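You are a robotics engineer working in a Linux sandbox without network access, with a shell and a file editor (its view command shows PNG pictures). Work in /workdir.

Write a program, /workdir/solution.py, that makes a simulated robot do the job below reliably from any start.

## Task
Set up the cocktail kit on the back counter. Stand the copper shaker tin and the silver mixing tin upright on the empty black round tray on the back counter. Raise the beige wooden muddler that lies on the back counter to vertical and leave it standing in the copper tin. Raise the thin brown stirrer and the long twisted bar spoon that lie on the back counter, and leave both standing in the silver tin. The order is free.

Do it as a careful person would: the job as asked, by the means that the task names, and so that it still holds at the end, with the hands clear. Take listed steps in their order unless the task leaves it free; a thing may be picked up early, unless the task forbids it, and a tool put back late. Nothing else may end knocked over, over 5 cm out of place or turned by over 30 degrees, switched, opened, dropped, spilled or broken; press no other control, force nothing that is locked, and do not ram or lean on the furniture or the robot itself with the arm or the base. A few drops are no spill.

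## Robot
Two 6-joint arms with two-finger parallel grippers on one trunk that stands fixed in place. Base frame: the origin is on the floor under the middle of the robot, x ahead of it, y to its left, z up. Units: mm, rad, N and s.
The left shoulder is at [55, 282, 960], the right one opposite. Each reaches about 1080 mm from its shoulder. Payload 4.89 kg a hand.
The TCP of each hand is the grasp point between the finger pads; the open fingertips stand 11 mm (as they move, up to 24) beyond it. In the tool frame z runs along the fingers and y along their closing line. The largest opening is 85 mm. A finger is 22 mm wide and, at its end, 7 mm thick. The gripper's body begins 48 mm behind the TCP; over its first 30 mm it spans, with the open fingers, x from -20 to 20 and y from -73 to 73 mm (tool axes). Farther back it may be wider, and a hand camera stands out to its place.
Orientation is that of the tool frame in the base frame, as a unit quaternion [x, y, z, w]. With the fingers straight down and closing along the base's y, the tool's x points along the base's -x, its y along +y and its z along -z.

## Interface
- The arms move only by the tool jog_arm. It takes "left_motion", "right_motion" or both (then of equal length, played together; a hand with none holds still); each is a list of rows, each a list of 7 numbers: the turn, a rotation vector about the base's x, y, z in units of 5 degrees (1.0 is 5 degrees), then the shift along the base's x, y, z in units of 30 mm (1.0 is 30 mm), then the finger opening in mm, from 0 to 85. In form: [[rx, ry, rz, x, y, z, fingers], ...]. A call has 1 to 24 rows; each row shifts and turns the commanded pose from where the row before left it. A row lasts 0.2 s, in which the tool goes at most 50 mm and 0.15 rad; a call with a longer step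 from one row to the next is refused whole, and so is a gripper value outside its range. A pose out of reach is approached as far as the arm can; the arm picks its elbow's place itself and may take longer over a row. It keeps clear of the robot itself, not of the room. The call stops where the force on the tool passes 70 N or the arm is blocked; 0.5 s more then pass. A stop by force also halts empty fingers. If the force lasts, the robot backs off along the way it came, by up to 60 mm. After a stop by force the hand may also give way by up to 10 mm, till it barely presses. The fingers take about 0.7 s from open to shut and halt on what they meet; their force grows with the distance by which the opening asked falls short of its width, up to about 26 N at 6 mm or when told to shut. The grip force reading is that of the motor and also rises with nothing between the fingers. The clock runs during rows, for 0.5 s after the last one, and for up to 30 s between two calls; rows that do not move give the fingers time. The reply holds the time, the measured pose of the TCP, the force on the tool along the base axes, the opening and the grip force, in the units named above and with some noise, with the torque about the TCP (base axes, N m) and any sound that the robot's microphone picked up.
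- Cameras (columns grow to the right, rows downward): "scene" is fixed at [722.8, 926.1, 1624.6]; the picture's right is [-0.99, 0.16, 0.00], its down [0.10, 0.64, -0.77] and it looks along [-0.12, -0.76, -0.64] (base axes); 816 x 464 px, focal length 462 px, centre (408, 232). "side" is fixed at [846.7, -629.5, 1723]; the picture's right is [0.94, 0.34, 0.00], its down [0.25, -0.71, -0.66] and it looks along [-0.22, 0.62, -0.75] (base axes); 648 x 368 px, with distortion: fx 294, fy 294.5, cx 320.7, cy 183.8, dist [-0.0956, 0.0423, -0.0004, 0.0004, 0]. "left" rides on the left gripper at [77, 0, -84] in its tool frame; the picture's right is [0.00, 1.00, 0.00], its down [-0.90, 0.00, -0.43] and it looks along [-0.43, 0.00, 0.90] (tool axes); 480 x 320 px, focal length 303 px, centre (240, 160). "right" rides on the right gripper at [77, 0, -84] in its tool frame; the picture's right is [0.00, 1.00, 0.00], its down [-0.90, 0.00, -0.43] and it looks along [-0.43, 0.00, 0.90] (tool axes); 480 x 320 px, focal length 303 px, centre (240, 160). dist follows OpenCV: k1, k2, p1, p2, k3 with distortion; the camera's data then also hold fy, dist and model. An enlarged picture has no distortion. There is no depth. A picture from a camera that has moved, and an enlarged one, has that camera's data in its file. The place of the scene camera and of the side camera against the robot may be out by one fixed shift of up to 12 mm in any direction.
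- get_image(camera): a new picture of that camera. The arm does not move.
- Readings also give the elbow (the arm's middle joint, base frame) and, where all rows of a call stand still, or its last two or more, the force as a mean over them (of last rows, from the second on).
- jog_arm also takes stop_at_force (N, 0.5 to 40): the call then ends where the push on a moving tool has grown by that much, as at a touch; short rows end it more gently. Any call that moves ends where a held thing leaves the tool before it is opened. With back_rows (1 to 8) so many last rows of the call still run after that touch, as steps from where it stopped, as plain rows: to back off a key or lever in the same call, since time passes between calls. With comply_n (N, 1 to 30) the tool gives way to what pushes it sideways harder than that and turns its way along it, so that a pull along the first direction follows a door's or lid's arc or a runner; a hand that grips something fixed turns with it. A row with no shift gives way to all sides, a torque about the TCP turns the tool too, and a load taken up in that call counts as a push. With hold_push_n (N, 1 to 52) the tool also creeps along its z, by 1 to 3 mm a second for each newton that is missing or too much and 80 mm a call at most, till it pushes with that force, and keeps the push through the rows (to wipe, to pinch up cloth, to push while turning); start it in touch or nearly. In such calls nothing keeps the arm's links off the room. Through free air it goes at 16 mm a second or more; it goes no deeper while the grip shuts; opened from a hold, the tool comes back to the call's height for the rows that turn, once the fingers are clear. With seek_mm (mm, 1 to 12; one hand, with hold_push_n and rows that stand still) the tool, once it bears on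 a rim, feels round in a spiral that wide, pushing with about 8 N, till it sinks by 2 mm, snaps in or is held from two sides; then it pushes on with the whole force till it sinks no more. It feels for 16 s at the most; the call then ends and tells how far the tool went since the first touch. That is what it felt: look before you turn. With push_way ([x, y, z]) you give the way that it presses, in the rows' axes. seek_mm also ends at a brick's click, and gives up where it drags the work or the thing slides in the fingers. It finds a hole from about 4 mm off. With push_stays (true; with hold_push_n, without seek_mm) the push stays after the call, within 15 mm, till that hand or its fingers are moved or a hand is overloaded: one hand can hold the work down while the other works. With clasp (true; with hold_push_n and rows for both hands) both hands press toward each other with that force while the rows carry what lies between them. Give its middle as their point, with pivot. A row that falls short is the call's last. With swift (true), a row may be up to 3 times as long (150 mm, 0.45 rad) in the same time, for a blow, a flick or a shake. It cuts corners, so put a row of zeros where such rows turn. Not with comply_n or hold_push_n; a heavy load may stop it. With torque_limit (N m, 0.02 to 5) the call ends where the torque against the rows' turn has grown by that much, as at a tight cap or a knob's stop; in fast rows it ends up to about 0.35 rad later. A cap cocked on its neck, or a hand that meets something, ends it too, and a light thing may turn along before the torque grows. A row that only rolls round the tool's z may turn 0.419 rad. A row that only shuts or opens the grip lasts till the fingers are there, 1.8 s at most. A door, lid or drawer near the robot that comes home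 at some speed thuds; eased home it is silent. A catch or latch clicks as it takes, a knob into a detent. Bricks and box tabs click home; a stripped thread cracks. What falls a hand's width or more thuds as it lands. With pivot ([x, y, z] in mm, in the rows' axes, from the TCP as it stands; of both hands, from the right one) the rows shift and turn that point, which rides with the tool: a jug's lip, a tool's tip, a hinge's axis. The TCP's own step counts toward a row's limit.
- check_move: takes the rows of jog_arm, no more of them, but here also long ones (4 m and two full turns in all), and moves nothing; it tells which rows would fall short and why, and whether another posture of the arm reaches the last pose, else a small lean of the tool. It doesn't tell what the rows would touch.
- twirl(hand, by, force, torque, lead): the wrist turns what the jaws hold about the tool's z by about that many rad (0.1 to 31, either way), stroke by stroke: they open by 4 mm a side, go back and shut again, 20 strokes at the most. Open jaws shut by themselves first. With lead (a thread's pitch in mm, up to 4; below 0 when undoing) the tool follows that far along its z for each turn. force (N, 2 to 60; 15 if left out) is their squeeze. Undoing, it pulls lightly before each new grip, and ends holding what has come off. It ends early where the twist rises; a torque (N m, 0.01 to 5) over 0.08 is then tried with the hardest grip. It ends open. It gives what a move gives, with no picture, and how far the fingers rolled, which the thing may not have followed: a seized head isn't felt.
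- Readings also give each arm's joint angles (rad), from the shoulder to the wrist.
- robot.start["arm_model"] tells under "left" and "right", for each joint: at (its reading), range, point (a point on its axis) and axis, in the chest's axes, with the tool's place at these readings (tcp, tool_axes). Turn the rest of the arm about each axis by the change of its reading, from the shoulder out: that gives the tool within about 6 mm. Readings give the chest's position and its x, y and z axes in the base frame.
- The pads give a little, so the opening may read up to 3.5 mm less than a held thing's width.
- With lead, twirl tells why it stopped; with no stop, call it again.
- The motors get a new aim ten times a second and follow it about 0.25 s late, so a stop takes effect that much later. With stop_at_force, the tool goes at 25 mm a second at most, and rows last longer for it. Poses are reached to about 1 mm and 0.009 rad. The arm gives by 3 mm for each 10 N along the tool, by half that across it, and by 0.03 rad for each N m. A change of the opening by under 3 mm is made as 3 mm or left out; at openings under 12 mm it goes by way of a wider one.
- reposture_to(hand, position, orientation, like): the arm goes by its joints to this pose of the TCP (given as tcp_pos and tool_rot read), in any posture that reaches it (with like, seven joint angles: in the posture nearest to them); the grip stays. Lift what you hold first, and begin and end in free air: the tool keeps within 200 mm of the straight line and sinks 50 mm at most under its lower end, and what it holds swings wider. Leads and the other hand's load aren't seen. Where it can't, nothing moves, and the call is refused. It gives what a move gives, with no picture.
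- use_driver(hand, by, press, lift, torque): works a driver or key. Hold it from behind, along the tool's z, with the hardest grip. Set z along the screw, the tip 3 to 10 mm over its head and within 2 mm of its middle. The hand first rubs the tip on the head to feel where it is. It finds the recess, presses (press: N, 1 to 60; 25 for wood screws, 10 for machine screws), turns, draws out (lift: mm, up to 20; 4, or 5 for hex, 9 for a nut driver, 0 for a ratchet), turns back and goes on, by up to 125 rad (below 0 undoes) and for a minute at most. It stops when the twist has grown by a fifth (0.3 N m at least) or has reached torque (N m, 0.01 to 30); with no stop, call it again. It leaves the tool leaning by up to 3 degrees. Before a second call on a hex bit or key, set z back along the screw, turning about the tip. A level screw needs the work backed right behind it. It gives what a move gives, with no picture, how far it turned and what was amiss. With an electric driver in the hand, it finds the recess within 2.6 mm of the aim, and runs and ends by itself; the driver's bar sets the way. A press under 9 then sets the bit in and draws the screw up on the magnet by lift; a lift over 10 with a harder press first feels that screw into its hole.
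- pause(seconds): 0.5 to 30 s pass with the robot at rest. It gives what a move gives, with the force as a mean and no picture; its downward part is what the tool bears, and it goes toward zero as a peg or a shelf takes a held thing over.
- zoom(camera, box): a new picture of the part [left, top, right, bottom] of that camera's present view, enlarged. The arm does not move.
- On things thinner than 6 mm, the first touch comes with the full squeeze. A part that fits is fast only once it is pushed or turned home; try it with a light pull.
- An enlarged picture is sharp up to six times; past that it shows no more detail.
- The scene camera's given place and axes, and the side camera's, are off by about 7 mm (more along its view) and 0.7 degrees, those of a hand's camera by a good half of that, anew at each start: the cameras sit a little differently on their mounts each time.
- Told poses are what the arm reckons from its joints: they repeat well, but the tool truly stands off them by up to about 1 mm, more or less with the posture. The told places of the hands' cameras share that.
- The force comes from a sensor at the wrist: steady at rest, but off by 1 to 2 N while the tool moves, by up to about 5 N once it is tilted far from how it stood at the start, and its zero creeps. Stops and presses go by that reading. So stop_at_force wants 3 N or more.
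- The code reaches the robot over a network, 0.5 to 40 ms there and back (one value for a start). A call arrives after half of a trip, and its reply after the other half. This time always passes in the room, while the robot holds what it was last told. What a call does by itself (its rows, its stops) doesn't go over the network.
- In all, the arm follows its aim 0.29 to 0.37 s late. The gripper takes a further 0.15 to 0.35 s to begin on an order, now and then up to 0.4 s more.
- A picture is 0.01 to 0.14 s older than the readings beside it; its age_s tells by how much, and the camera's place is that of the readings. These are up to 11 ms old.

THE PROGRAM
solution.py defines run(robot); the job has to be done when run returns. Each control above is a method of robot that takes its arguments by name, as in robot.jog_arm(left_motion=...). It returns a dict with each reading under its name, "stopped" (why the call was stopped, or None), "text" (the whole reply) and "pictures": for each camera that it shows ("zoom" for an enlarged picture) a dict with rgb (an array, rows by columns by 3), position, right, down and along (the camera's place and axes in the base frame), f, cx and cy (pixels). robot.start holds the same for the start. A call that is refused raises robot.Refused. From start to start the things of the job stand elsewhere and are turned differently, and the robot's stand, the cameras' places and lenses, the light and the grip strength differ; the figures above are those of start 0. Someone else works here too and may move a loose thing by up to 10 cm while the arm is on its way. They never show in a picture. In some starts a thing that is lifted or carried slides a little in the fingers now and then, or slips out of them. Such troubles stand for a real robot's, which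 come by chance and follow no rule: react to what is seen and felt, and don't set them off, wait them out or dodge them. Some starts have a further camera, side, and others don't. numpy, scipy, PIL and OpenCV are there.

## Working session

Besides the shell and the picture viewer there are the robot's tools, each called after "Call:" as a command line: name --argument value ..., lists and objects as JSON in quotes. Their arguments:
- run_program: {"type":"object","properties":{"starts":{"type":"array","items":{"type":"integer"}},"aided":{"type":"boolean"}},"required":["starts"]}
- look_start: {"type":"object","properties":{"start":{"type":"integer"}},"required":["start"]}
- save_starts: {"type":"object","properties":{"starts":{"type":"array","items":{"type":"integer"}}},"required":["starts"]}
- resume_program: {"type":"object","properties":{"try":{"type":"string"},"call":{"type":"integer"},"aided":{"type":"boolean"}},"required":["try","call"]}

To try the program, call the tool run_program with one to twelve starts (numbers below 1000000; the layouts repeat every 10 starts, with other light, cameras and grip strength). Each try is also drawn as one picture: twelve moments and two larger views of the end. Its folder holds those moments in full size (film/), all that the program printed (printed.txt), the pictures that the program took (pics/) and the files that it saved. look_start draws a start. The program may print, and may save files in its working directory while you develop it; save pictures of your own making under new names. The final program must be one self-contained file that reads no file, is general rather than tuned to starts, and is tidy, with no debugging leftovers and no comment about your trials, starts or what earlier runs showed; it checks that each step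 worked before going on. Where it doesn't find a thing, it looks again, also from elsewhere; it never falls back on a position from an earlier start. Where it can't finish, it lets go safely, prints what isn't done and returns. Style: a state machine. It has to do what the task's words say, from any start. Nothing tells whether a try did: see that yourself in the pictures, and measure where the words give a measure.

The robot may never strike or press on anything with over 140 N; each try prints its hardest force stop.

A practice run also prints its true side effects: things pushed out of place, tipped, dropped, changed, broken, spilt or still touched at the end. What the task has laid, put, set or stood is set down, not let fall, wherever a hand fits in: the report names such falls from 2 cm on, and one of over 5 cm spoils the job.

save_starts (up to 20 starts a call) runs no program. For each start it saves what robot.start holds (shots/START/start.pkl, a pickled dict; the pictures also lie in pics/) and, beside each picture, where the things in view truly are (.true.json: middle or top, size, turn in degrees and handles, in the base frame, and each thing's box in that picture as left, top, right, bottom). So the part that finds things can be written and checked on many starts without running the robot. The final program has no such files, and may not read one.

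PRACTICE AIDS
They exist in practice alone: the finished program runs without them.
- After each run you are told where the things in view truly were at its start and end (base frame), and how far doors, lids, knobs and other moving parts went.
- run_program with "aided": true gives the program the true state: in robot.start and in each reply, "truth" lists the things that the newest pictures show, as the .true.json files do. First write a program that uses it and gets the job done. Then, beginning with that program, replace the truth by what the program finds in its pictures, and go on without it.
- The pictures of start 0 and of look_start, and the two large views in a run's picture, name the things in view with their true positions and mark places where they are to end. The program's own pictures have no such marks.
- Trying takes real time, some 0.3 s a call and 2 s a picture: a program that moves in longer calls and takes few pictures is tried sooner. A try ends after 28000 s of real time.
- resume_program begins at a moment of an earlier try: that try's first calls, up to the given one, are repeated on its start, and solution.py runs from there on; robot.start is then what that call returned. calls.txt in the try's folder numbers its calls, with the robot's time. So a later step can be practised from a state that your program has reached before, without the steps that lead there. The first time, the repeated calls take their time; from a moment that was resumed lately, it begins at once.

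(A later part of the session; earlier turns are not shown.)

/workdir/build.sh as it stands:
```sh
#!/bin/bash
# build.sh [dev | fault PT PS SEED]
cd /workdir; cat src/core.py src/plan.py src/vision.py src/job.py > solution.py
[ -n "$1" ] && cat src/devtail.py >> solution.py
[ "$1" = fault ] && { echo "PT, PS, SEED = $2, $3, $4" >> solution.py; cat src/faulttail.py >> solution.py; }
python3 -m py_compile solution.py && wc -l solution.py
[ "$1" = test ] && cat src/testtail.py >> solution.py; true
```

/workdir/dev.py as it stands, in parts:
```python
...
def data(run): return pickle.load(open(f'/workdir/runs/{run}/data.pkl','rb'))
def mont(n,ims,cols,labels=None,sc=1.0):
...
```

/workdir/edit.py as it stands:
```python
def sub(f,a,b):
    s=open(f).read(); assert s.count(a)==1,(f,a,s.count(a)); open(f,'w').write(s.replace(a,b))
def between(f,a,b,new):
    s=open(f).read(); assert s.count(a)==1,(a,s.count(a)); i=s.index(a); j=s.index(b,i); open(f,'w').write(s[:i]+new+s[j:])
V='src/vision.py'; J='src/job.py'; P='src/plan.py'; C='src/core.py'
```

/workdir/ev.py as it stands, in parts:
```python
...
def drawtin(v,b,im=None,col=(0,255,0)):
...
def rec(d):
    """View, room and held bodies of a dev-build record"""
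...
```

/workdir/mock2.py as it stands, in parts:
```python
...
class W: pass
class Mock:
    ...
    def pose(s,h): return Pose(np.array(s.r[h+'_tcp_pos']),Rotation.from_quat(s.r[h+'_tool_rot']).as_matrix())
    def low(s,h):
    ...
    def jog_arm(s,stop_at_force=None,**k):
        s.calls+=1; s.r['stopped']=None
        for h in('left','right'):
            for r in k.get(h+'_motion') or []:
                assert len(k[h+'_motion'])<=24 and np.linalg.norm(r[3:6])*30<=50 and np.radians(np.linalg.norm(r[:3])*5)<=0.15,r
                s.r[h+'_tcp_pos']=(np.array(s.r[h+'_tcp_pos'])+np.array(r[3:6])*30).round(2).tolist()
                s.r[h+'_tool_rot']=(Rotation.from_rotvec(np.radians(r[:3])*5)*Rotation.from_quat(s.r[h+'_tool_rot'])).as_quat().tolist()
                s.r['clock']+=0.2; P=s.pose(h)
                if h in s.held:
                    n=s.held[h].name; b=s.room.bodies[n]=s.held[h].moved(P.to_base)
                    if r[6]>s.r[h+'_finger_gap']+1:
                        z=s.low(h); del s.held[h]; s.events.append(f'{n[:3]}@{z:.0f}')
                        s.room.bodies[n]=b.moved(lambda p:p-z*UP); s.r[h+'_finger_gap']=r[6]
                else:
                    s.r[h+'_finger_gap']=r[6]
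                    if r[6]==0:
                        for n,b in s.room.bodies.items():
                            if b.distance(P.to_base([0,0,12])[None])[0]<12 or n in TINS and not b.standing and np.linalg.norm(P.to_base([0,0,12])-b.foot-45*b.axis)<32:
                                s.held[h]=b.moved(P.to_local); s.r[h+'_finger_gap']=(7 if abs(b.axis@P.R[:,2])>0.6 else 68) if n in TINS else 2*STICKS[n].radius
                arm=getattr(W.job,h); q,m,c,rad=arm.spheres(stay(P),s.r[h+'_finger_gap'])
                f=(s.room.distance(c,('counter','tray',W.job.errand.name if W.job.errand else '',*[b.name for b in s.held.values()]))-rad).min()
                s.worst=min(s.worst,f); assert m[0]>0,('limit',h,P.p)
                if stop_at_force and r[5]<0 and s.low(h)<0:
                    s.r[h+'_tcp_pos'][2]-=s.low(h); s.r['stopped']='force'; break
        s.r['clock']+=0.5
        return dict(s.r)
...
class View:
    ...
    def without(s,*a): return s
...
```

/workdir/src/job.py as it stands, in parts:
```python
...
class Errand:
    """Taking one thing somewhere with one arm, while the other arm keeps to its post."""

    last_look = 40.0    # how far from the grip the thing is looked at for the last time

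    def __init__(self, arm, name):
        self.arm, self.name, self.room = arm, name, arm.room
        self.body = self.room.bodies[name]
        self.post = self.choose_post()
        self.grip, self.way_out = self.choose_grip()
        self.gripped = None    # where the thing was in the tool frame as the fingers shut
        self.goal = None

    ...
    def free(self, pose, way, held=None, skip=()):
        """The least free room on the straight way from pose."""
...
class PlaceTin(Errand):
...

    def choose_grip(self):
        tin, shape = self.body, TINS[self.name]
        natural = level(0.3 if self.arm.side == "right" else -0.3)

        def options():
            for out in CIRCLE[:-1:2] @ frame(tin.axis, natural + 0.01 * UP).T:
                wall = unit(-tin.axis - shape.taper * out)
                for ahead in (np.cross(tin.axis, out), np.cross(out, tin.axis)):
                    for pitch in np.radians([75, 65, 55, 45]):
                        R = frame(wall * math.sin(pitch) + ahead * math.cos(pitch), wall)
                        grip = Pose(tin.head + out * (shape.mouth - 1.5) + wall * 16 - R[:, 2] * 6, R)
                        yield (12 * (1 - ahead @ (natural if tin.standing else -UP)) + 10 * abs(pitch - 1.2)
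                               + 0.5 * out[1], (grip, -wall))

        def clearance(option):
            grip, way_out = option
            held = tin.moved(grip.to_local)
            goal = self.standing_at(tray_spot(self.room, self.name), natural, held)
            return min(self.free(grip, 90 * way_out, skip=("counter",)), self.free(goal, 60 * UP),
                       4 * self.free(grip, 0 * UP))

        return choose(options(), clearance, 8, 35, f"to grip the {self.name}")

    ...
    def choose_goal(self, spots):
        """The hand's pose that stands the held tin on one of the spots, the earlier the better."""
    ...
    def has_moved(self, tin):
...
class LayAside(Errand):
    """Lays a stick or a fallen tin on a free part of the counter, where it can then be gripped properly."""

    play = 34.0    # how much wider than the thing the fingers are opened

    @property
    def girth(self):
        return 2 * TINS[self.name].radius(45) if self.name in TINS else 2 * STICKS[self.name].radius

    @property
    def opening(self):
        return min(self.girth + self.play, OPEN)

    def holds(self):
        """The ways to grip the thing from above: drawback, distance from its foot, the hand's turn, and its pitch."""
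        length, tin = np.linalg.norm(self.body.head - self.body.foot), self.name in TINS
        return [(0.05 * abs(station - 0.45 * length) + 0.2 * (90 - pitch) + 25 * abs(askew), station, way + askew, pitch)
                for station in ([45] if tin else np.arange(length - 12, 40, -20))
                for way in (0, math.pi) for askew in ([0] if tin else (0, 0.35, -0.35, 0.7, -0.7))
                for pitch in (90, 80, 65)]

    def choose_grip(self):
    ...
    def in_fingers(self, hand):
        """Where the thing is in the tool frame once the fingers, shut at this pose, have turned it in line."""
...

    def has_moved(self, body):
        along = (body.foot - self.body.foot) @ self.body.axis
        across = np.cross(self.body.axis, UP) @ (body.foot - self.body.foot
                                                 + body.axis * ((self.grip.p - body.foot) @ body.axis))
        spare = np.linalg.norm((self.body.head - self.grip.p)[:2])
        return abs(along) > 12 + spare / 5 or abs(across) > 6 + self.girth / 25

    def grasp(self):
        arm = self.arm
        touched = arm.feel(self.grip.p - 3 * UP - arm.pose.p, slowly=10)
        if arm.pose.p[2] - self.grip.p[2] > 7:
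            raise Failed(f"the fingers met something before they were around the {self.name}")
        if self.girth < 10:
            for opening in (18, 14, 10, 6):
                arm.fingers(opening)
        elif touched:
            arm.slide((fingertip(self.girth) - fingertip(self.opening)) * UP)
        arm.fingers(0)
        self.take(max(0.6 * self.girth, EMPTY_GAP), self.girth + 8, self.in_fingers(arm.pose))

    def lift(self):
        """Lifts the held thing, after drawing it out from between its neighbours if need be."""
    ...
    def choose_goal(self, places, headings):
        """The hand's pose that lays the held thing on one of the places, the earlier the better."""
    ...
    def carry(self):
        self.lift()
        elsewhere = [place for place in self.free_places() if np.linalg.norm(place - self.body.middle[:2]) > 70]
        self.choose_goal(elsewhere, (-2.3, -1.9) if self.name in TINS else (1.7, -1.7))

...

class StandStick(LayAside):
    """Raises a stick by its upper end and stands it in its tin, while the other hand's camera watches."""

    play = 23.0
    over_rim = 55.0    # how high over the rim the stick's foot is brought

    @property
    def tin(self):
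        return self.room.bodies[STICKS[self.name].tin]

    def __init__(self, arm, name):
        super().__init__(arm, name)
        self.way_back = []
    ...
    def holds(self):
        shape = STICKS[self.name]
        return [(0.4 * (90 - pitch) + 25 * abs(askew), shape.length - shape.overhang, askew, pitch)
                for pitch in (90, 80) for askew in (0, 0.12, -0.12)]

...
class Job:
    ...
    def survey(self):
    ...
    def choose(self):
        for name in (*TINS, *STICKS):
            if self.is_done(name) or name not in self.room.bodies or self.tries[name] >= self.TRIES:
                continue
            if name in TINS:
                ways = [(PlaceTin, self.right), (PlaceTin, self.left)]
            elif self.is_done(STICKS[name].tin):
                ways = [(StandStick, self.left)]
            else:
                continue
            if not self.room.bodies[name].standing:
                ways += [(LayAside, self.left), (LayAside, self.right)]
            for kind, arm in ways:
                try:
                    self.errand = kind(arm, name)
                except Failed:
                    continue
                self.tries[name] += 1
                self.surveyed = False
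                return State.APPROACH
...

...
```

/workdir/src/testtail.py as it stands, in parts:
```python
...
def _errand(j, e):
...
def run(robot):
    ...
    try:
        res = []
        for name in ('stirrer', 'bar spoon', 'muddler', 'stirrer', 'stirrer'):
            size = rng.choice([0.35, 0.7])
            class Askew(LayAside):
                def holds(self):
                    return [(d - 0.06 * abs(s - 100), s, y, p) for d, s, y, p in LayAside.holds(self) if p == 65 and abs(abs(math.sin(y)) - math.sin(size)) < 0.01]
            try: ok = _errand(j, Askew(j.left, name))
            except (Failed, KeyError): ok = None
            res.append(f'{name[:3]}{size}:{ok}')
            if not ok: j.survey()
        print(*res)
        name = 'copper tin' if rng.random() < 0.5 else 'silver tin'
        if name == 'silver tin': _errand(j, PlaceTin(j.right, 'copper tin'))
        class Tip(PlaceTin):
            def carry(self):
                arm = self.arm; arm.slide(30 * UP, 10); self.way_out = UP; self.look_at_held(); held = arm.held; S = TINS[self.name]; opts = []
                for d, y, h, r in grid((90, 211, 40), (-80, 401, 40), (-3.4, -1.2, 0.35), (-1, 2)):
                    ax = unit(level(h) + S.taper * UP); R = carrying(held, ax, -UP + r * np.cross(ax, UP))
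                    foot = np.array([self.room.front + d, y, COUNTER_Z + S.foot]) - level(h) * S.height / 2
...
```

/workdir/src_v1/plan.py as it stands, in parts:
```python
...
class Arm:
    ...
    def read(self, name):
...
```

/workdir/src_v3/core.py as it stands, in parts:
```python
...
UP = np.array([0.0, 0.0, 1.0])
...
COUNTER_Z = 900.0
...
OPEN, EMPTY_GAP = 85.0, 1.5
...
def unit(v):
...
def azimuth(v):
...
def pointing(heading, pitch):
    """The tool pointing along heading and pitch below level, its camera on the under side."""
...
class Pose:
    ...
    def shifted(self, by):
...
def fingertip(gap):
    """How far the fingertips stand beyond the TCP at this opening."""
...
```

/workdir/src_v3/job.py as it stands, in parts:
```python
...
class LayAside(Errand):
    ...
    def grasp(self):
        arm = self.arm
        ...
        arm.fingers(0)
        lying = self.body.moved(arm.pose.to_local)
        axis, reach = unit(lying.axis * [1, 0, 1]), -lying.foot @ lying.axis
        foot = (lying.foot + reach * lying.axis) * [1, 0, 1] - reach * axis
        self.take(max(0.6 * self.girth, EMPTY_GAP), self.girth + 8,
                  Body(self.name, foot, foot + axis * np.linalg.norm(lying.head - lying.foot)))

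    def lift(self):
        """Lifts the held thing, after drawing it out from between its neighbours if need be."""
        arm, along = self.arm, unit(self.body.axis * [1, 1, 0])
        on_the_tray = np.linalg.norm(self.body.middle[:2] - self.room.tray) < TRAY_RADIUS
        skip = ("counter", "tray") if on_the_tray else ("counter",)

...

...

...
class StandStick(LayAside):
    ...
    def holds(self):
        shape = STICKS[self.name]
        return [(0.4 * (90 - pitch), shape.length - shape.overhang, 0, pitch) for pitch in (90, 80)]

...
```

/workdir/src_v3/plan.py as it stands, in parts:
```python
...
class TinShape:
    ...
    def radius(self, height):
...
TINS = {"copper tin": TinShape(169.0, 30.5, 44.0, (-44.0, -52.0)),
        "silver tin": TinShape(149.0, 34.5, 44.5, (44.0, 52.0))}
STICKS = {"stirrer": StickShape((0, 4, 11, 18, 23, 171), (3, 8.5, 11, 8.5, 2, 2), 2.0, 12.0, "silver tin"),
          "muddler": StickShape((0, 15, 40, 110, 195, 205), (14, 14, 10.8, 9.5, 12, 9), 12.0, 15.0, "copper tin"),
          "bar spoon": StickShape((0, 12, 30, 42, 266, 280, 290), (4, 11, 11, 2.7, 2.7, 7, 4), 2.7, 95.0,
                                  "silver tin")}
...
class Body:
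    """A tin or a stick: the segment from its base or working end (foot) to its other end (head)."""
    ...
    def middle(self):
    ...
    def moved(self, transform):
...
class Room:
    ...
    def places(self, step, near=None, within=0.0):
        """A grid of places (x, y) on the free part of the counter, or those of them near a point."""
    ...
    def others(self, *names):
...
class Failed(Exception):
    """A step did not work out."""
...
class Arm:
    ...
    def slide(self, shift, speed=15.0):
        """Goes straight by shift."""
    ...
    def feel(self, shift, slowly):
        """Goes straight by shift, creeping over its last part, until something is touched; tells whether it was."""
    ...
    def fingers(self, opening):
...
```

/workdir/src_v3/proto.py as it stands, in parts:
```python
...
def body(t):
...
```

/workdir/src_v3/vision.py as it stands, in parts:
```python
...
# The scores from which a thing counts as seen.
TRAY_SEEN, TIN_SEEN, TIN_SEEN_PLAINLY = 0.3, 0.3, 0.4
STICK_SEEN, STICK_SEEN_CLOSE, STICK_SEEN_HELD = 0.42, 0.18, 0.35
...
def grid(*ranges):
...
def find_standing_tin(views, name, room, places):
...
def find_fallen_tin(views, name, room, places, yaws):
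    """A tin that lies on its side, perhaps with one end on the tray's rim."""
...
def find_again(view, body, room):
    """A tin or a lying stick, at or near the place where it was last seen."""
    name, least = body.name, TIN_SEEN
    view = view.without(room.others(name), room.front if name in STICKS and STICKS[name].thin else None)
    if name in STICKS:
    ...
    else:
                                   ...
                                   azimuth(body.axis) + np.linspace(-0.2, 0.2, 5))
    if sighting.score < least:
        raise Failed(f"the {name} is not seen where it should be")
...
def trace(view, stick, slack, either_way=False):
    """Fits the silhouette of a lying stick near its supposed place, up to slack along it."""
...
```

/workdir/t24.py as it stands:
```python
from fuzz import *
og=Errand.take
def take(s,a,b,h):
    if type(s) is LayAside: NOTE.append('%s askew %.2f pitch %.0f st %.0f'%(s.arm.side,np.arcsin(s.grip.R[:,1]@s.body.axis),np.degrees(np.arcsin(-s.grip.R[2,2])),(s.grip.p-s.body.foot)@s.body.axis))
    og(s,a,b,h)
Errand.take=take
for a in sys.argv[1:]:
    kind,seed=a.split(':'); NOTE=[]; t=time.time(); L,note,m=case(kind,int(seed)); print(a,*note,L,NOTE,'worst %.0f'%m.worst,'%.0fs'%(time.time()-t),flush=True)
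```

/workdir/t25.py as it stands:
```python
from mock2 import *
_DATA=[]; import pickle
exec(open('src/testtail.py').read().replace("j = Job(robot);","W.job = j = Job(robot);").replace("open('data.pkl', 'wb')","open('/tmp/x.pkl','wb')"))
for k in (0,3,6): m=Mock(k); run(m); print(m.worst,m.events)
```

```bash
cd /workdir && ./build.sh dev; for s in 25 23; do grep -A11 "== GRASP ('Askew', '\(stirrer\|bar\)" runs/013_start$s/log.txt | cut -c1-120 | head -42; done; for s in 20 23 24 25 29 30; do grep -B3 "FAILED the .* tin is not seen" runs/013_start$s/log.txt | cut -c1-120; done
```

```text
1660 solution.py
== GRASP ('Askew', 'stirrer', 'left')
  26.5 l 5 feel [773.1, 337.2, 932.4] F [0.6, -1.9, -1.9] gap 38.0   
  28.9 l 9 feel [773.3, 337.1, 925.1] F [-0.2, -2.7, -0.8] gap 38.0 stopped in row 9 (left hand): the force on the tool 
  30.5 l 3  [772.7, 337.1, 926.3] F [-1.2, -2.5, 1.4] gap 18.5   
  32.0 l 3  [773.2, 337.6, 926.4] F [0.8, -2.5, 0.9] gap 13.5   
  34.1 l 3  [773.1, 337.7, 926.6] F [-0.5, -2.1, 2.4] gap 10.0   
  36.1 l 3  [773.3, 337.2, 929.8] F [-1.5, -3.1, 8.8] gap 0.0   
  42.1 l 3  [773.3, 337.3, 929.8] F [-1.0, -3.1, 8.8] gap 0.0   
FAILED the fingers did not get hold of the stirrer
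== RECOVER ('Askew', 'stirrer', 'left')
  43.4 l 9  [773.0, 337.6, 960.1] F [0.5, -2.7, -2.4] gap 0.8 stopped in row 4 (left hand): the held thing left the tool
== SURVEY None
--
== GRASP ('Askew', 'bar spoon', 'left')
  66.9 l 5 feel [807.8, 430.3, 932.0] F [-0.5, 0.2, 0.1] gap 40.0   
  69.4 l 9 feel [807.8, 430.0, 924.9] F [-0.3, 0.7, 0.6] gap 40.0 stopped in row 9 (left hand): the force on the tool ch
  71.3 l 3  [807.5, 430.2, 926.5] F [-1.8, 0.3, 2.6] gap 18.5   
  73.5 l 3  [807.6, 430.5, 927.2] F [-0.1, -0.6, 1.1] gap 15.2 stopped in row 3 (left hand): the held thing left the too
  74.9 l 3  [807.5, 430.4, 927.5] F [-0.1, -0.6, 0.6] gap 10.5   
  77.3 l 3  [807.3, 430.1, 930.5] F [-0.3, 0.5, 3.7] gap 0.0   
  83.3 l 3  [807.5, 430.1, 930.1] F [-1.0, 0.5, 5.8] gap 0.0   
FAILED the fingers did not get hold of the bar spoon
== RECOVER ('Askew', 'bar spoon', 'left')
  84.5 l 9  [807.4, 430.8, 955.6] F [-0.3, 0.4, -1.2] gap 0.0 stopped in row 4 (left hand): the held thing left the tool
== SURVEY None
--
== GRASP ('Askew', 'stirrer', 'left')
  137.0 l 5 feel [764.9, 337.8, 932.2] F [0.5, -2.2, -1.6] gap 37.5   
  139.5 l 9 feel [766.2, 336.6, 925.3] F [0.5, -2.4, -1.3] gap 37.5 stopped in row 9 (left hand): the force on the tool 
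  141.2 l 3  [766.1, 337.1, 926.5] F [0.4, -1.0, 0.3] gap 18.0   
  143.5 l 3  [765.8, 336.6, 926.6] F [-0.4, -2.5, 2.7] gap 13.2   
  145.8 l 3  [765.7, 336.7, 926.6] F [-1.2, -1.9, 3.1] gap 10.0   
  148.0 l 3  [766.6, 336.6, 928.1] F [0.9, -2.8, 5.1] gap 6.0   
  149.3 l 3  [766.6, 336.6, 928.1] F [0.9, -2.8, 5.2] gap 6.0   
== CARRY ('Askew', 'stirrer', 'left')
  150.4 l 5  [766.0, 336.4, 949.9] F [-0.5, -2.4, -2.0] gap 0.0 stopped in row 3 (left hand): the held thing left the to
FAILED the stirrer slipped out of the fingers
== RECOVER ('Askew', 'stirrer', 'left')
--
== GRASP ('Askew', 'stirrer', 'left')
  175.9 l 5 feel [761.9, 336.6, 932.5] F [-0.1, -2.8, -1.7] gap 38.0   
  178.1 l 9 feel [761.7, 337.8, 925.1] F [0.2, -2.8, -0.4] gap 38.0 stopped in row 9 (left hand): the force on the tool 
== GRASP ('Askew', 'stirrer', 'left')
  28.3 l 5 feel [728.5, 373.7, 931.7] F [0.3, -0.1, -0.4] gap 38.1   
  30.3 l 8 feel [728.2, 374.7, 926.3] F [0.2, -0.1, 0.1] gap 38.1 stopped in row 8 (left hand): the force on the tool ch
  32.2 l 3  [728.3, 374.4, 927.5] F [-0.5, -0.7, 2.3] gap 18.5   
  33.8 l 3  [728.5, 374.0, 927.6] F [1.5, -0.1, 3.7] gap 13.6   
  35.1 l 3  [728.3, 374.6, 927.6] F [0.1, 0.8, 4.3] gap 10.3   
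  37.4 l 3  [729.0, 374.3, 930.4] F [0.6, 0.4, 8.5] gap 7.3   
  43.4 l 3  [728.5, 374.1, 930.8] F [0.9, 0.7, 9.0] gap 0.0   
FAILED the fingers did not get hold of the stirrer
== RECOVER ('Askew', 'stirrer', 'left')
  44.6 l 9  [728.3, 374.3, 958.6] F [0.3, 0.1, -0.1] gap 0.0 stopped in row 4 (left hand): the held thing left the tool;
== SURVEY None
--
== GRASP ('Askew', 'bar spoon', 'left')
  68.1 l 5 feel [640.2, 521.5, 932.2] F [0.0, 0.6, 0.1] gap 40.0   
  70.4 l 9 feel [640.4, 521.7, 925.9] F [0.5, 0.5, 0.3] gap 40.0 stopped in row 9 (left hand): the force on the tool cha
  72.0 l 3  [640.2, 521.4, 927.5] F [0.3, 0.4, 3.1] gap 18.5   
  74.3 l 3  [640.7, 521.8, 927.6] F [0.9, 0.6, 4.1] gap 14.1   
  75.9 l 3  [640.5, 521.2, 927.6] F [-0.2, -2.6, 4.8] gap 9.9   
  77.6 l 3  [640.5, 521.5, 929.2] F [-0.5, -0.6, 7.5] gap 4.0   
  83.6 l 3  [640.6, 521.6, 929.2] F [-0.3, -0.5, 7.3] gap 4.0   
== CARRY ('Askew', 'bar spoon', 'left')
  84.8 l 5  [640.1, 521.7, 953.3] F [0.6, 0.9, -0.7] gap 0.0 stopped in row 4 (left hand): the held thing left the tool;
FAILED the bar spoon slipped out of the fingers
== RECOVER ('Askew', 'bar spoon', 'left')
--
== GRASP ('Askew', 'stirrer', 'left')
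  136.3 l 5 feel [719.4, 389.2, 932.4] F [0.0, 0.7, 1.5] gap 38.1   
  138.4 l 9 feel [719.3, 389.1, 925.7] F [-0.2, 0.8, 1.2] gap 38.1 stopped in row 8 (left hand): the force on the tool c
  140.1 l 3  [718.9, 389.2, 927.1] F [-1.0, 0.1, 3.5] gap 18.5   
  142.1 l 3  [718.9, 389.6, 927.2] F [0.6, 1.3, 5.0] gap 14.1   
  143.6 l 3  [718.5, 389.0, 927.3] F [-1.2, 0.7, 4.6] gap 10.3   
  149.6 l 3  [719.0, 389.0, 928.3] F [0.3, 0.4, 6.9] gap 7.3   
  155.7 l 3  [719.0, 389.0, 928.3] F [-0.3, 0.6, 7.3] gap 7.3   
== CARRY ('Askew', 'stirrer', 'left')
  156.7 l 5  [718.6, 389.1, 950.5] F [0.1, 0.3, 0.2] gap 0.0 stopped in row 3 (left hand): the held thing left the tool;
FAILED the stirrer slipped out of the fingers
== RECOVER ('Askew', 'stirrer', 'left')
--
== GRASP ('Askew', 'stirrer', 'left')
  182.2 l 5 feel [711.5, 385.9, 931.5] F [0.4, 1.0, 0.7] gap 38.1   
  184.4 l 8 feel [711.5, 385.0, 925.7] F [-0.7, 0.7, 1.6] gap 38.1 stopped in row 8 (left hand): the force on the tool c
  320.9 l 5  [750.6, 37.5, 970.5] F [0.5, -0.2, 0.8] gap 85.2   
  pic 49 left
      find_fallen_tin 0.28/1.0 sil [770, 40, 943]->[623, 16, 944] 0.6s
FAILED the silver tin is not seen where it should be
  296.7 l 17  [627.7, 50.7, 967.9] F [-0.6, -0.7, 0.2] gap 85.1   
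  pic 41 left
      find_fallen_tin 0.29/1.0 cop [666, 52, 932]->[498, 37, 945] 0.5s
FAILED the copper tin is not seen where it should be
  279.2 l 2  [793.8, 210.0, 968.2] F [0.5, 0.1, 0.1] gap 85.1   
  pic 37 left
      find_fallen_tin 0.25/1.0 cop [825, 213, 932]->[657, 199, 948] 0.7s
FAILED the copper tin is not seen where it should be
  270.3 l 5  [709.1, -4.1, 969.0] F [-0.3, -1.5, -0.5] gap 85.2   
  pic 39 left
      find_fallen_tin 0.27/1.0 cop [745, 0, 931]->[578, -18, 948] 0.7s
FAILED the copper tin is not seen where it should be
  262.9 l 2  [587.8, 120.6, 967.6] F [0.1, -0.9, 0.5] gap 85.1   
  pic 38 left
      find_fallen_tin 0.24/1.0 cop [591, 157, 930]->[576, -11, 944] 0.7s
FAILED the copper tin is not seen where it should be
  428.9 l 17  [846.0, 128.3, 1022.7] F [0.5, 1.1, -0.6] gap 85.1   
  pic 62 left
      find_fallen_tin 0.26/1.0 sil [870, 136, 934]->[732, 81, 947] 0.5s
FAILED the silver tin is not seen where it should be
```

```bash
cd /workdir && cat > t20.py <<'E'
from ev import *
ims=[];lab=[]
for s,i in ((20,49),(23,41),(24,37),(25,39),(29,38),(30,62)):
    D=data(f'013_start{s}'); v=rec(D[i]); n=D[i]['cur']; b=v.room.bodies[n]
    v2=v.without(v.room.others(n)); r=find_fallen_tin([v2],n,v.room,v.room.places(5,b.middle,20),azimuth(b.axis)+np.linspace(-.2,.2,5))
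    im=drawtin(v,b,col=(255,0,0)); drawtin(v,r.body,im); ims.append(im); lab.append(f'{s} {r.score:.2f} d {np.linalg.norm(r.body.middle-b.middle):.1f}')
mont('a',ims,3,lab)
E
python3 t20.py; grep -h -B1 "find_again \(cop\|sil\)" runs/013_*/log.txt | grep find_fallen | cut -c1-30 | awk '{printf "%s ", substr($2,1,4)}'
```

```text
0.38 0.44 0.44 0.53 0.54 0.38 0.55 0.51 0.36 0.49 0.47 0.37 0.53 0.47 0.47 0.35 0.49 0.49 0.32 0.49 0.47 0.52 0.52 
```

View /workdir/v/a.png

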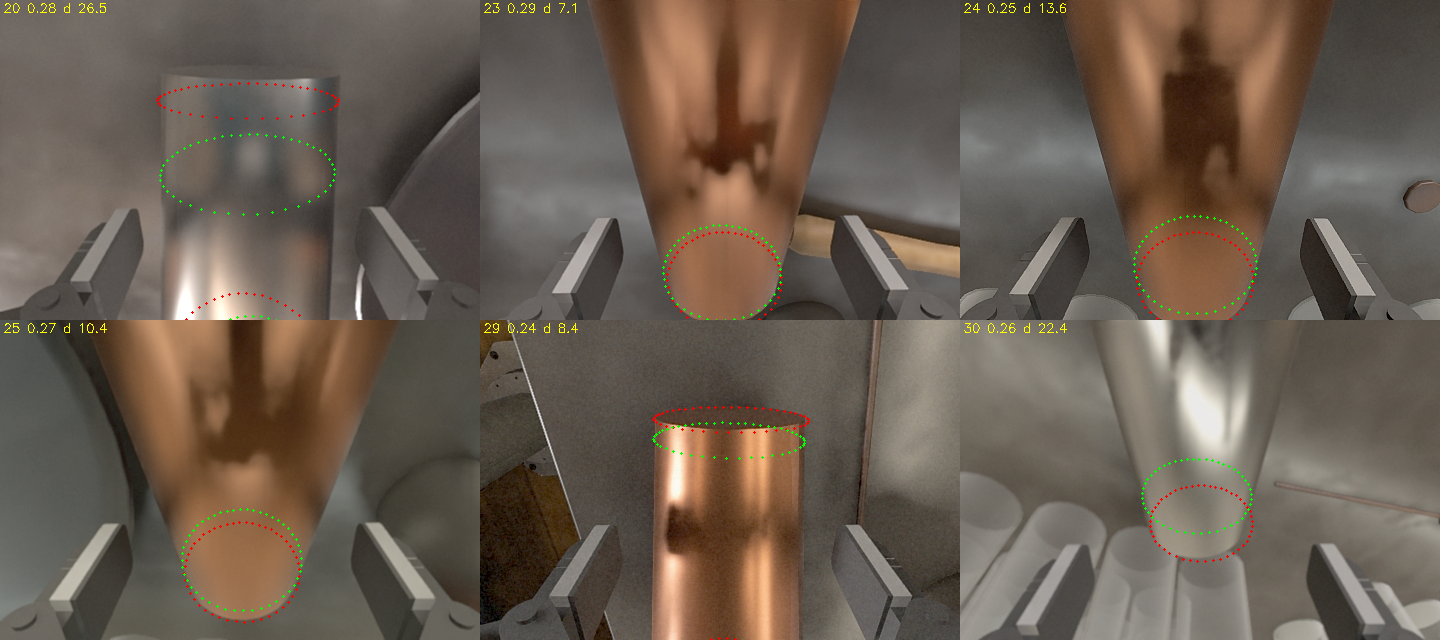

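```bash
cd /workdir && python3 - <<'E'
from edit import *
between(J,'''        length, tin = np.linalg.norm(self.body.head''','''    def choose_grip(self):
        def options():
            for drawback, station, yaw''','''        length, attitudes = np.linalg.norm(self.body.head - self.body.foot), [(0, 90), (0, 80), (0, 65)]
        if self.name in STICKS:
            attitudes += [(side * askew, pitch) for side in (1, -1) for askew, pitch in ((0.35, 80), (0.35, 65), (0.7, 90))]
        return [(0.05 * abs(station - 0.45 * length) + 0.2 * (90 - pitch) + 40 * abs(askew), station, way + askew, pitch)
                for station in ([45] if self.name in TINS else np.arange(length - 12, 40, -20))
                for way in (0, math.pi) for askew, pitch in attitudes]

''')
sub(J,'''    def holds(self):
        """The ways to grip''','''    @property
    def last_look(self):
        return 90.0 if self.name in TINS else 40.0

    def holds(self):
        """The ways to grip''')
sub(J,'''    last_look = 40.0    # how far from the grip the thing is looked at for the last time
''','''    opening: float      # of the fingers before they grip and after they let go
    last_look: float    # how far from the grip the thing is looked at for the last time
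''')
sub(J,"(-2.3, -1.9) if","(-2.3, -1.9, -2.7) if")
sub(V,"TRAY_SEEN, TIN_SEEN, TIN_SEEN_PLAINLY = 0.3, 0.3, 0.4","TRAY_SEEN, TIN_SEEN, TIN_SEEN_PLAINLY, TIN_SEEN_CLOSE = 0.3, 0.3, 0.4, 0.24")
between(V,"    name, least = body.name, TIN_SEEN\n","    if sighting.score < least:",'''    name = body.name
    view = view.without(room.others(name), room.front if name in STICKS and STICKS[name].thin else None)
    if name in STICKS:
        least, sighting = STICK_SEEN_CLOSE, trace(view, body, 30)
    elif body.standing:
        least, sighting = TIN_SEEN, find_standing_tin([view], name, room, room.places(5, body.middle, 130))
    else:
        least, sighting = TIN_SEEN_CLOSE, find_fallen_tin([view], name, room, room.places(5, body.middle, 20),
                                                          azimuth(body.axis) + np.linspace(-0.2, 0.2, 5))
''')
E
(python3 t24.py movedstick:{12,25,65,91,112,127,142,157} > v/fz1.txt 2>&1 &); timeout 500 python3 t24.py stick:{7,13} fallen:{35,42} | cut -c1-250; sleep 20; cat v/fz1.txt
```

```text
stick:7 mud depth 290 y 337 fromtray [125. 607.] yaw 1.41 ['Not done: muddler.'] [] worst 31 2s
stick:13 bar depth 278 y 367 fromtray [113. 637.] yaw 1.64 ['The cocktail kit is set up.'] ['left askew 0.35 pitch 65 st 127'] worst 6 1s
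fallen:35 cop depth 105 y 319 fromtray [-60. 539.] yaw -0.25 ['The cocktail kit is set up.'] ['left askew 0.00 pitch 90 st 44', 'left askew 0.00 pitch 90 st 44'] worst 3 10s
fallen:42 cop depth 179 y -217 fromtray [ 36. -20.] yaw -1.09 ['Not done: copper tin, muddler.'] ['left askew -0.00 pitch 80 st 43', 'left askew 0.00 pitch 90 st 44', 'left askew 0.00 pitch 90 st 44', 'left askew 0.00 pitch 90 st 44', 'left askew -0.
movedstick:12 sti depth 305 y 292 fromtray [162. 489.] yaw -1.73 ['Not done: stirrer.'] [] worst 4 2s
movedstick:25 sti depth 289 y 302 fromtray [124. 522.] yaw -1.68 ['Not done: stirrer.'] [] worst 4 3s
movedstick:65 sti depth 283 y 317 fromtray [118. 537.] yaw -1.68 ['The cocktail kit is set up.'] ['left askew -0.35 pitch 65 st 128'] worst 4 5s
movedstick:91 sti depth 298 y 271 fromtray [162. 622.] yaw -1.68 ['Not done: stirrer.'] [] worst 4 4s
movedstick:112 sti depth 299 y 237 fromtray [156. 434.] yaw -1.73 ['Not done: stirrer.'] [] worst 4 2s
movedstick:127 sti depth 270 y 277 fromtray [105. 547.] yaw 1.54 ['The cocktail kit is set up.'] ['left askew 0.35 pitch 65 st 70'] worst 4 3s
movedstick:142 sti depth 313 y 363 fromtray [170. 560.] yaw -1.73 ['Not done: stirrer.'] [] worst 4 2s
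movedstick:157 sti depth 299 y 161 fromtray [134. 431.] yaw 1.54 ['Not done: stirrer.'] [] worst 4 2s
```

```bash
cd /workdir && python3 - <<'E'
from edit import *
between(J,'''    play = 34.0''','''    def has_moved(self, body):''','''    @property
    def girth(self):
        return 2 * TINS[self.name].radius(45) if self.name in TINS else 2 * STICKS[self.name].radius

    @property
    def opening(self):
        return min(self.girth + (22 if self.girth < 10 else 26), OPEN)

    @property
    def last_look(self):
        return 90.0 if self.name in TINS else 40.0

    def holds(self):
        """The ways to grip the thing from above: drawback, distance from its foot, the camera's side, pitch."""
        length = np.linalg.norm(self.body.head - self.body.foot)
        return [(0.05 * abs(station - 0.45 * length) + 0.2 * (90 - pitch), station, way, pitch)
                for station in ([45] if self.name in TINS else np.arange(45, length - 10, 15))
                for way in (0, math.pi) for pitch in (90, 80, 65)]

    def choose_grip(self):
        def options():
            for drawback, station, way, pitch in self.holds():
                point = self.body.foot + station * self.body.axis
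                point[2] += 11 * math.cos(math.radians(pitch)) - (self.girth / 2 if self.name in STICKS else 18)
                for yaw in (0, 0.12, -0.12):
                    R = pointing(azimuth(self.body.axis) + way + yaw, math.radians(pitch))
                    yield drawback + 25 * abs(yaw), Pose(point - R[:, 2] * fingertip(self.opening), R)

        def clearance(grip):
            return self.free(grip, 90 * UP, skip=("counter", "tray"))

        return choose(options(), clearance, 5, 15, f"to grip the {self.name}"), UP

''')
sub(J,'''        self.take(max(0.6 * self.girth, EMPTY_GAP), self.girth + 8, self.in_fingers(arm.pose))
''','''        lying = self.body.moved(arm.pose.to_local)
        axis, reach = unit(lying.axis * [1, 0, 1]), -lying.foot @ lying.axis
        foot = (lying.foot + reach * lying.axis) * [1, 0, 1] - reach * axis
        self.take(max(0.6 * self.girth, EMPTY_GAP), self.girth + 8,
                  Body(self.name, foot, foot + axis * np.linalg.norm(lying.head - lying.foot)))
''')
sub(J,'''        arm = self.arm
        along = unit(arm.pose.R @ arm.held.axis * [1, 1, 0])
''','''        arm, along = self.arm, unit(self.body.axis * [1, 1, 0])
''')
sub(J,'''        return [(0.4 * (90 - pitch) + 25 * abs(askew), shape.length - shape.overhang, askew, pitch)
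                for pitch in (90, 80) for askew in (0, 0.12, -0.12)]''','''        return [(0.4 * (90 - pitch), shape.length - shape.overhang, 0, pitch) for pitch in (90, 80)]''')
sub(J,"    play = 23.0\n","")
sub(J,'''class StandStick(LayAside):''','''class RakeOut(LayAside):
    """Pulls a stick that lies too near the glasses for a grip towards the front, with the tips of both fingers."""

    opening = 60.0

    @property
    def pull(self):
        across = unit(np.cross(UP, self.body.axis))
        return -75 * math.copysign(1, across[0]) * across

    def choose_grip(self):
        def options():
            for along, behind, pitch in grid((-40, 41, 20), (4, 9, 4), (50, 71, 10)):
                point = self.body.middle + along * self.body.axis - (self.girth / 2 + behind) * unit(self.pull)
                point[2] = COUNTER_Z
                R = pointing(azimuth(-self.pull), math.radians(pitch))
                if self.girth > 10:
                    point -= self.girth / 2 * (1 / math.tan(math.radians(pitch) / 2) - 1) * unit(self.pull)
                yield (0.1 * abs(along) - behind - 0.1 * pitch,
                       Pose(point - R @ [11, 0, fingertip(self.opening)], R))

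        def clearance(grip):
            return min(self.free(grip, 90 * UP, skip=("counter",)), self.free(grip, self.pull, skip=("counter",)),
                       self.free(grip.shifted(self.pull), -0.5 * self.pull, self.body.moved(grip.to_local), ("counter",)),
                       self.body.middle[0] - self.room.front - 200)

        return choose(options(), clearance, 2, 10, f"to get behind the {self.name}"), UP

    def grasp(self):
        arm = self.arm
        touched = arm.feel(self.grip.p - 4 * UP - arm.pose.p, slowly=12)
        if not touched or arm.pose.p[2] - self.grip.p[2] > 3.5:
            raise Failed(f"the fingers did not get down behind the {self.name}")

    def carry(self):
        self.arm.slide(self.pull, 6)

    def set_down(self):
        self.arm.slide(-0.1 * self.pull + 5 * UP)
        self.body = self.room.bodies[self.name] = self.body.moved(lambda point: point + 0.9 * self.pull)


class StandStick(LayAside):''')
sub(J,'''                ways += [(LayAside, self.left), (LayAside, self.right)]
''','''                kinds = [LayAside] if name in TINS else [LayAside, RakeOut]
                ways += [(kind, arm) for kind in kinds for arm in (self.left, self.right)]
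''')
sub('mock2.py',"                arm=getattr(W.job,h)","""                e=W.job.errand
                if type(e) is RakeOut and r[3]<-0.01 and s.low(h)<2: s.room.bodies[e.name]=s.room.bodies[e.name].moved(lambda p:p+np.array([r[3],r[4],0])*27)
                arm=getattr(W.job,h)""")
E
sed -i "s/if type(s) is LayAside/if False/" t24.py
(python3 t24.py movedstick:{12,25,65,91,112,127,142,157} > v/fz1.txt 2>&1 &); timeout 500 python3 t24.py stick:{7,8,13,28}  | cut -c1-250; sleep 25; cat v/fz1.txt
```

```text
stick:7 mud depth 290 y 337 fromtray [125. 607.] yaw 1.41 ['Not done: muddler.'] [] worst 31 3s
stick:8 sti depth 316 y -56 fromtray [151. 214.] yaw -1.33 ['Not done: stirrer.'] [] worst 4 5s
stick:13 bar depth 278 y 367 fromtray [113. 637.] yaw 1.64 ['The cocktail kit is set up.'] [] worst 9 2s
stick:28 bar depth 306 y 128 fromtray [141. 398.] yaw -1.35 ['The cocktail kit is set up.'] [] worst 2 3s
movedstick:12 sti depth 305 y 292 fromtray [162. 489.] yaw -1.73 ['The cocktail kit is set up.'] [] worst 3 4s
movedstick:25 sti depth 289 y 302 fromtray [124. 522.] yaw -1.68 ['The cocktail kit is set up.'] [] worst 3 4s
movedstick:65 sti depth 283 y 317 fromtray [118. 537.] yaw -1.68 ['The cocktail kit is set up.'] [] worst 3 4s
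movedstick:91 sti depth 298 y 271 fromtray [162. 622.] yaw -1.68 ['The cocktail kit is set up.'] [] worst 3 5s
movedstick:112 sti depth 299 y 237 fromtray [156. 434.] yaw -1.73 ['The cocktail kit is set up.'] [] worst 3 4s
movedstick:127 sti depth 270 y 277 fromtray [105. 547.] yaw 1.54 ['The cocktail kit is set up.'] [] worst 3 3s
movedstick:142 sti depth 313 y 363 fromtray [170. 560.] yaw -1.73 ['Not done: stirrer.'] [] worst 4 4s
movedstick:157 sti depth 299 y 161 fromtray [134. 431.] yaw 1.54 ['The cocktail kit is set up.'] [] worst 3 3s
```

```bash
cd /workdir && python3 - <<'E'
from edit import *
between(J,'''    def choose_grip(self):
        def options():
            for along, behind, pitch''','''    def grasp(self):
        arm = self.arm
        touched = arm.feel(self.grip.p - 4 * UP''','''    def choose_grip(self):
        stick, pull = self.body, self.pull

        def options():
            for along, behind, pitch in grid((-20, 21, 20), (3, 7, 3), (0.85, 1.3, 0.2)):
                point = stick.middle + along * stick.axis - (self.girth / 2 / math.tan(pitch / 2) + behind) * unit(pull)
                R = pointing(azimuth(-pull), pitch)
                yield (0.05 * abs(along) - behind - 5 * pitch,
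                       Pose(np.r_[point[:2], COUNTER_Z] - R @ [11, 0, fingertip(self.opening)], R))

        def clearance(grip):
            return min(self.free(grip, 90 * UP, skip=("counter",)), self.free(grip, pull, skip=("counter",)),
                       self.free(grip.shifted(pull), -pull / 2, stick.moved(grip.to_local), ("counter",)),
                       stick.middle[0] + pull[0] - self.room.front - 100)

        return choose(options(), clearance, 2, 8, f"to get behind the {self.name}"), UP

''')
s=open('src/testtail.py').read()
a=s.index("        res = []"); b=s.index("        print(*res)")
s=s[:a]+'''        res = []
        for name in ('muddler', 'bar spoon', 'stirrer'):
            class Far(LayAside):
                def free_places(self): return grid((self.room.front + 270, self.room.front + 199, -10), (500, 100, -40))
                def carry(self): self.lift(); self.choose_goal(self.free_places(), (1.6, -1.6, 1.8, -1.4))
            try:
                if j.room.bodies[name].middle[0] < j.room.front + 190 and not _errand(j, Far(j.left, name)): j.survey()
                was = j.room.bodies[name].middle; ok = _errand(j, RakeOut(j.left, name)); ok = ok and (j.room.bodies[name].middle - was).round()[:2]
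            except (Failed, KeyError) as f: ok = str(f)[:30]
            res.append(f'{name[:3]}:{ok}')
            if ok is False: j.survey()
'''+s[b:]
open('src/testtail.py','w').write(s)
E
./build.sh test; python3 t24.py movedstick:{12,91} ; timeout 500 python3 t25.py
```

```text
1696 solution.py
movedstick:12 sti depth 305 y 292 fromtray [162. 489.] yaw -1.73 ['The cocktail kit is set up.'] [] worst 3 4s
movedstick:91 sti depth 298 y 271 fromtray [162. 622.] yaw -1.68 ['The cocktail kit is set up.'] [] worst 3 4s
mud:[-67. -11.] bar:there is no room to get behind sti:there is no room to get behind
tip silver tin True
layaside left True
PlaceTin silver tin right True
Not done: stirrer, muddler, bar spoon.
15.152079145208035 ['mud@0', 'bar@-0', 'cop@-0', 'sil@-0', 'sil@0', 'sil@-0']
mud:there is no room to get behind bar:[-67.   2.] sti:[-61. -30.]
tip copper tin True
layaside left True
PlaceTin copper tin right True
Not done: silver tin, stirrer, muddler, bar spoon.
8.587314238706659 ['mud@0', 'bar@-0', 'cop@0', 'cop@0', 'cop@-0']
mud:there is no room to get behind bar:there is no room to get behind sti:[-30. -61.]
tip copper tin True
layaside left True
PlaceTin copper tin right True
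Not done: silver tin, stirrer, muddler, bar spoon.
3.053421336309526 ['mud@0', 'bar@-0', 'cop@-0', 'cop@0', 'cop@-0']
```

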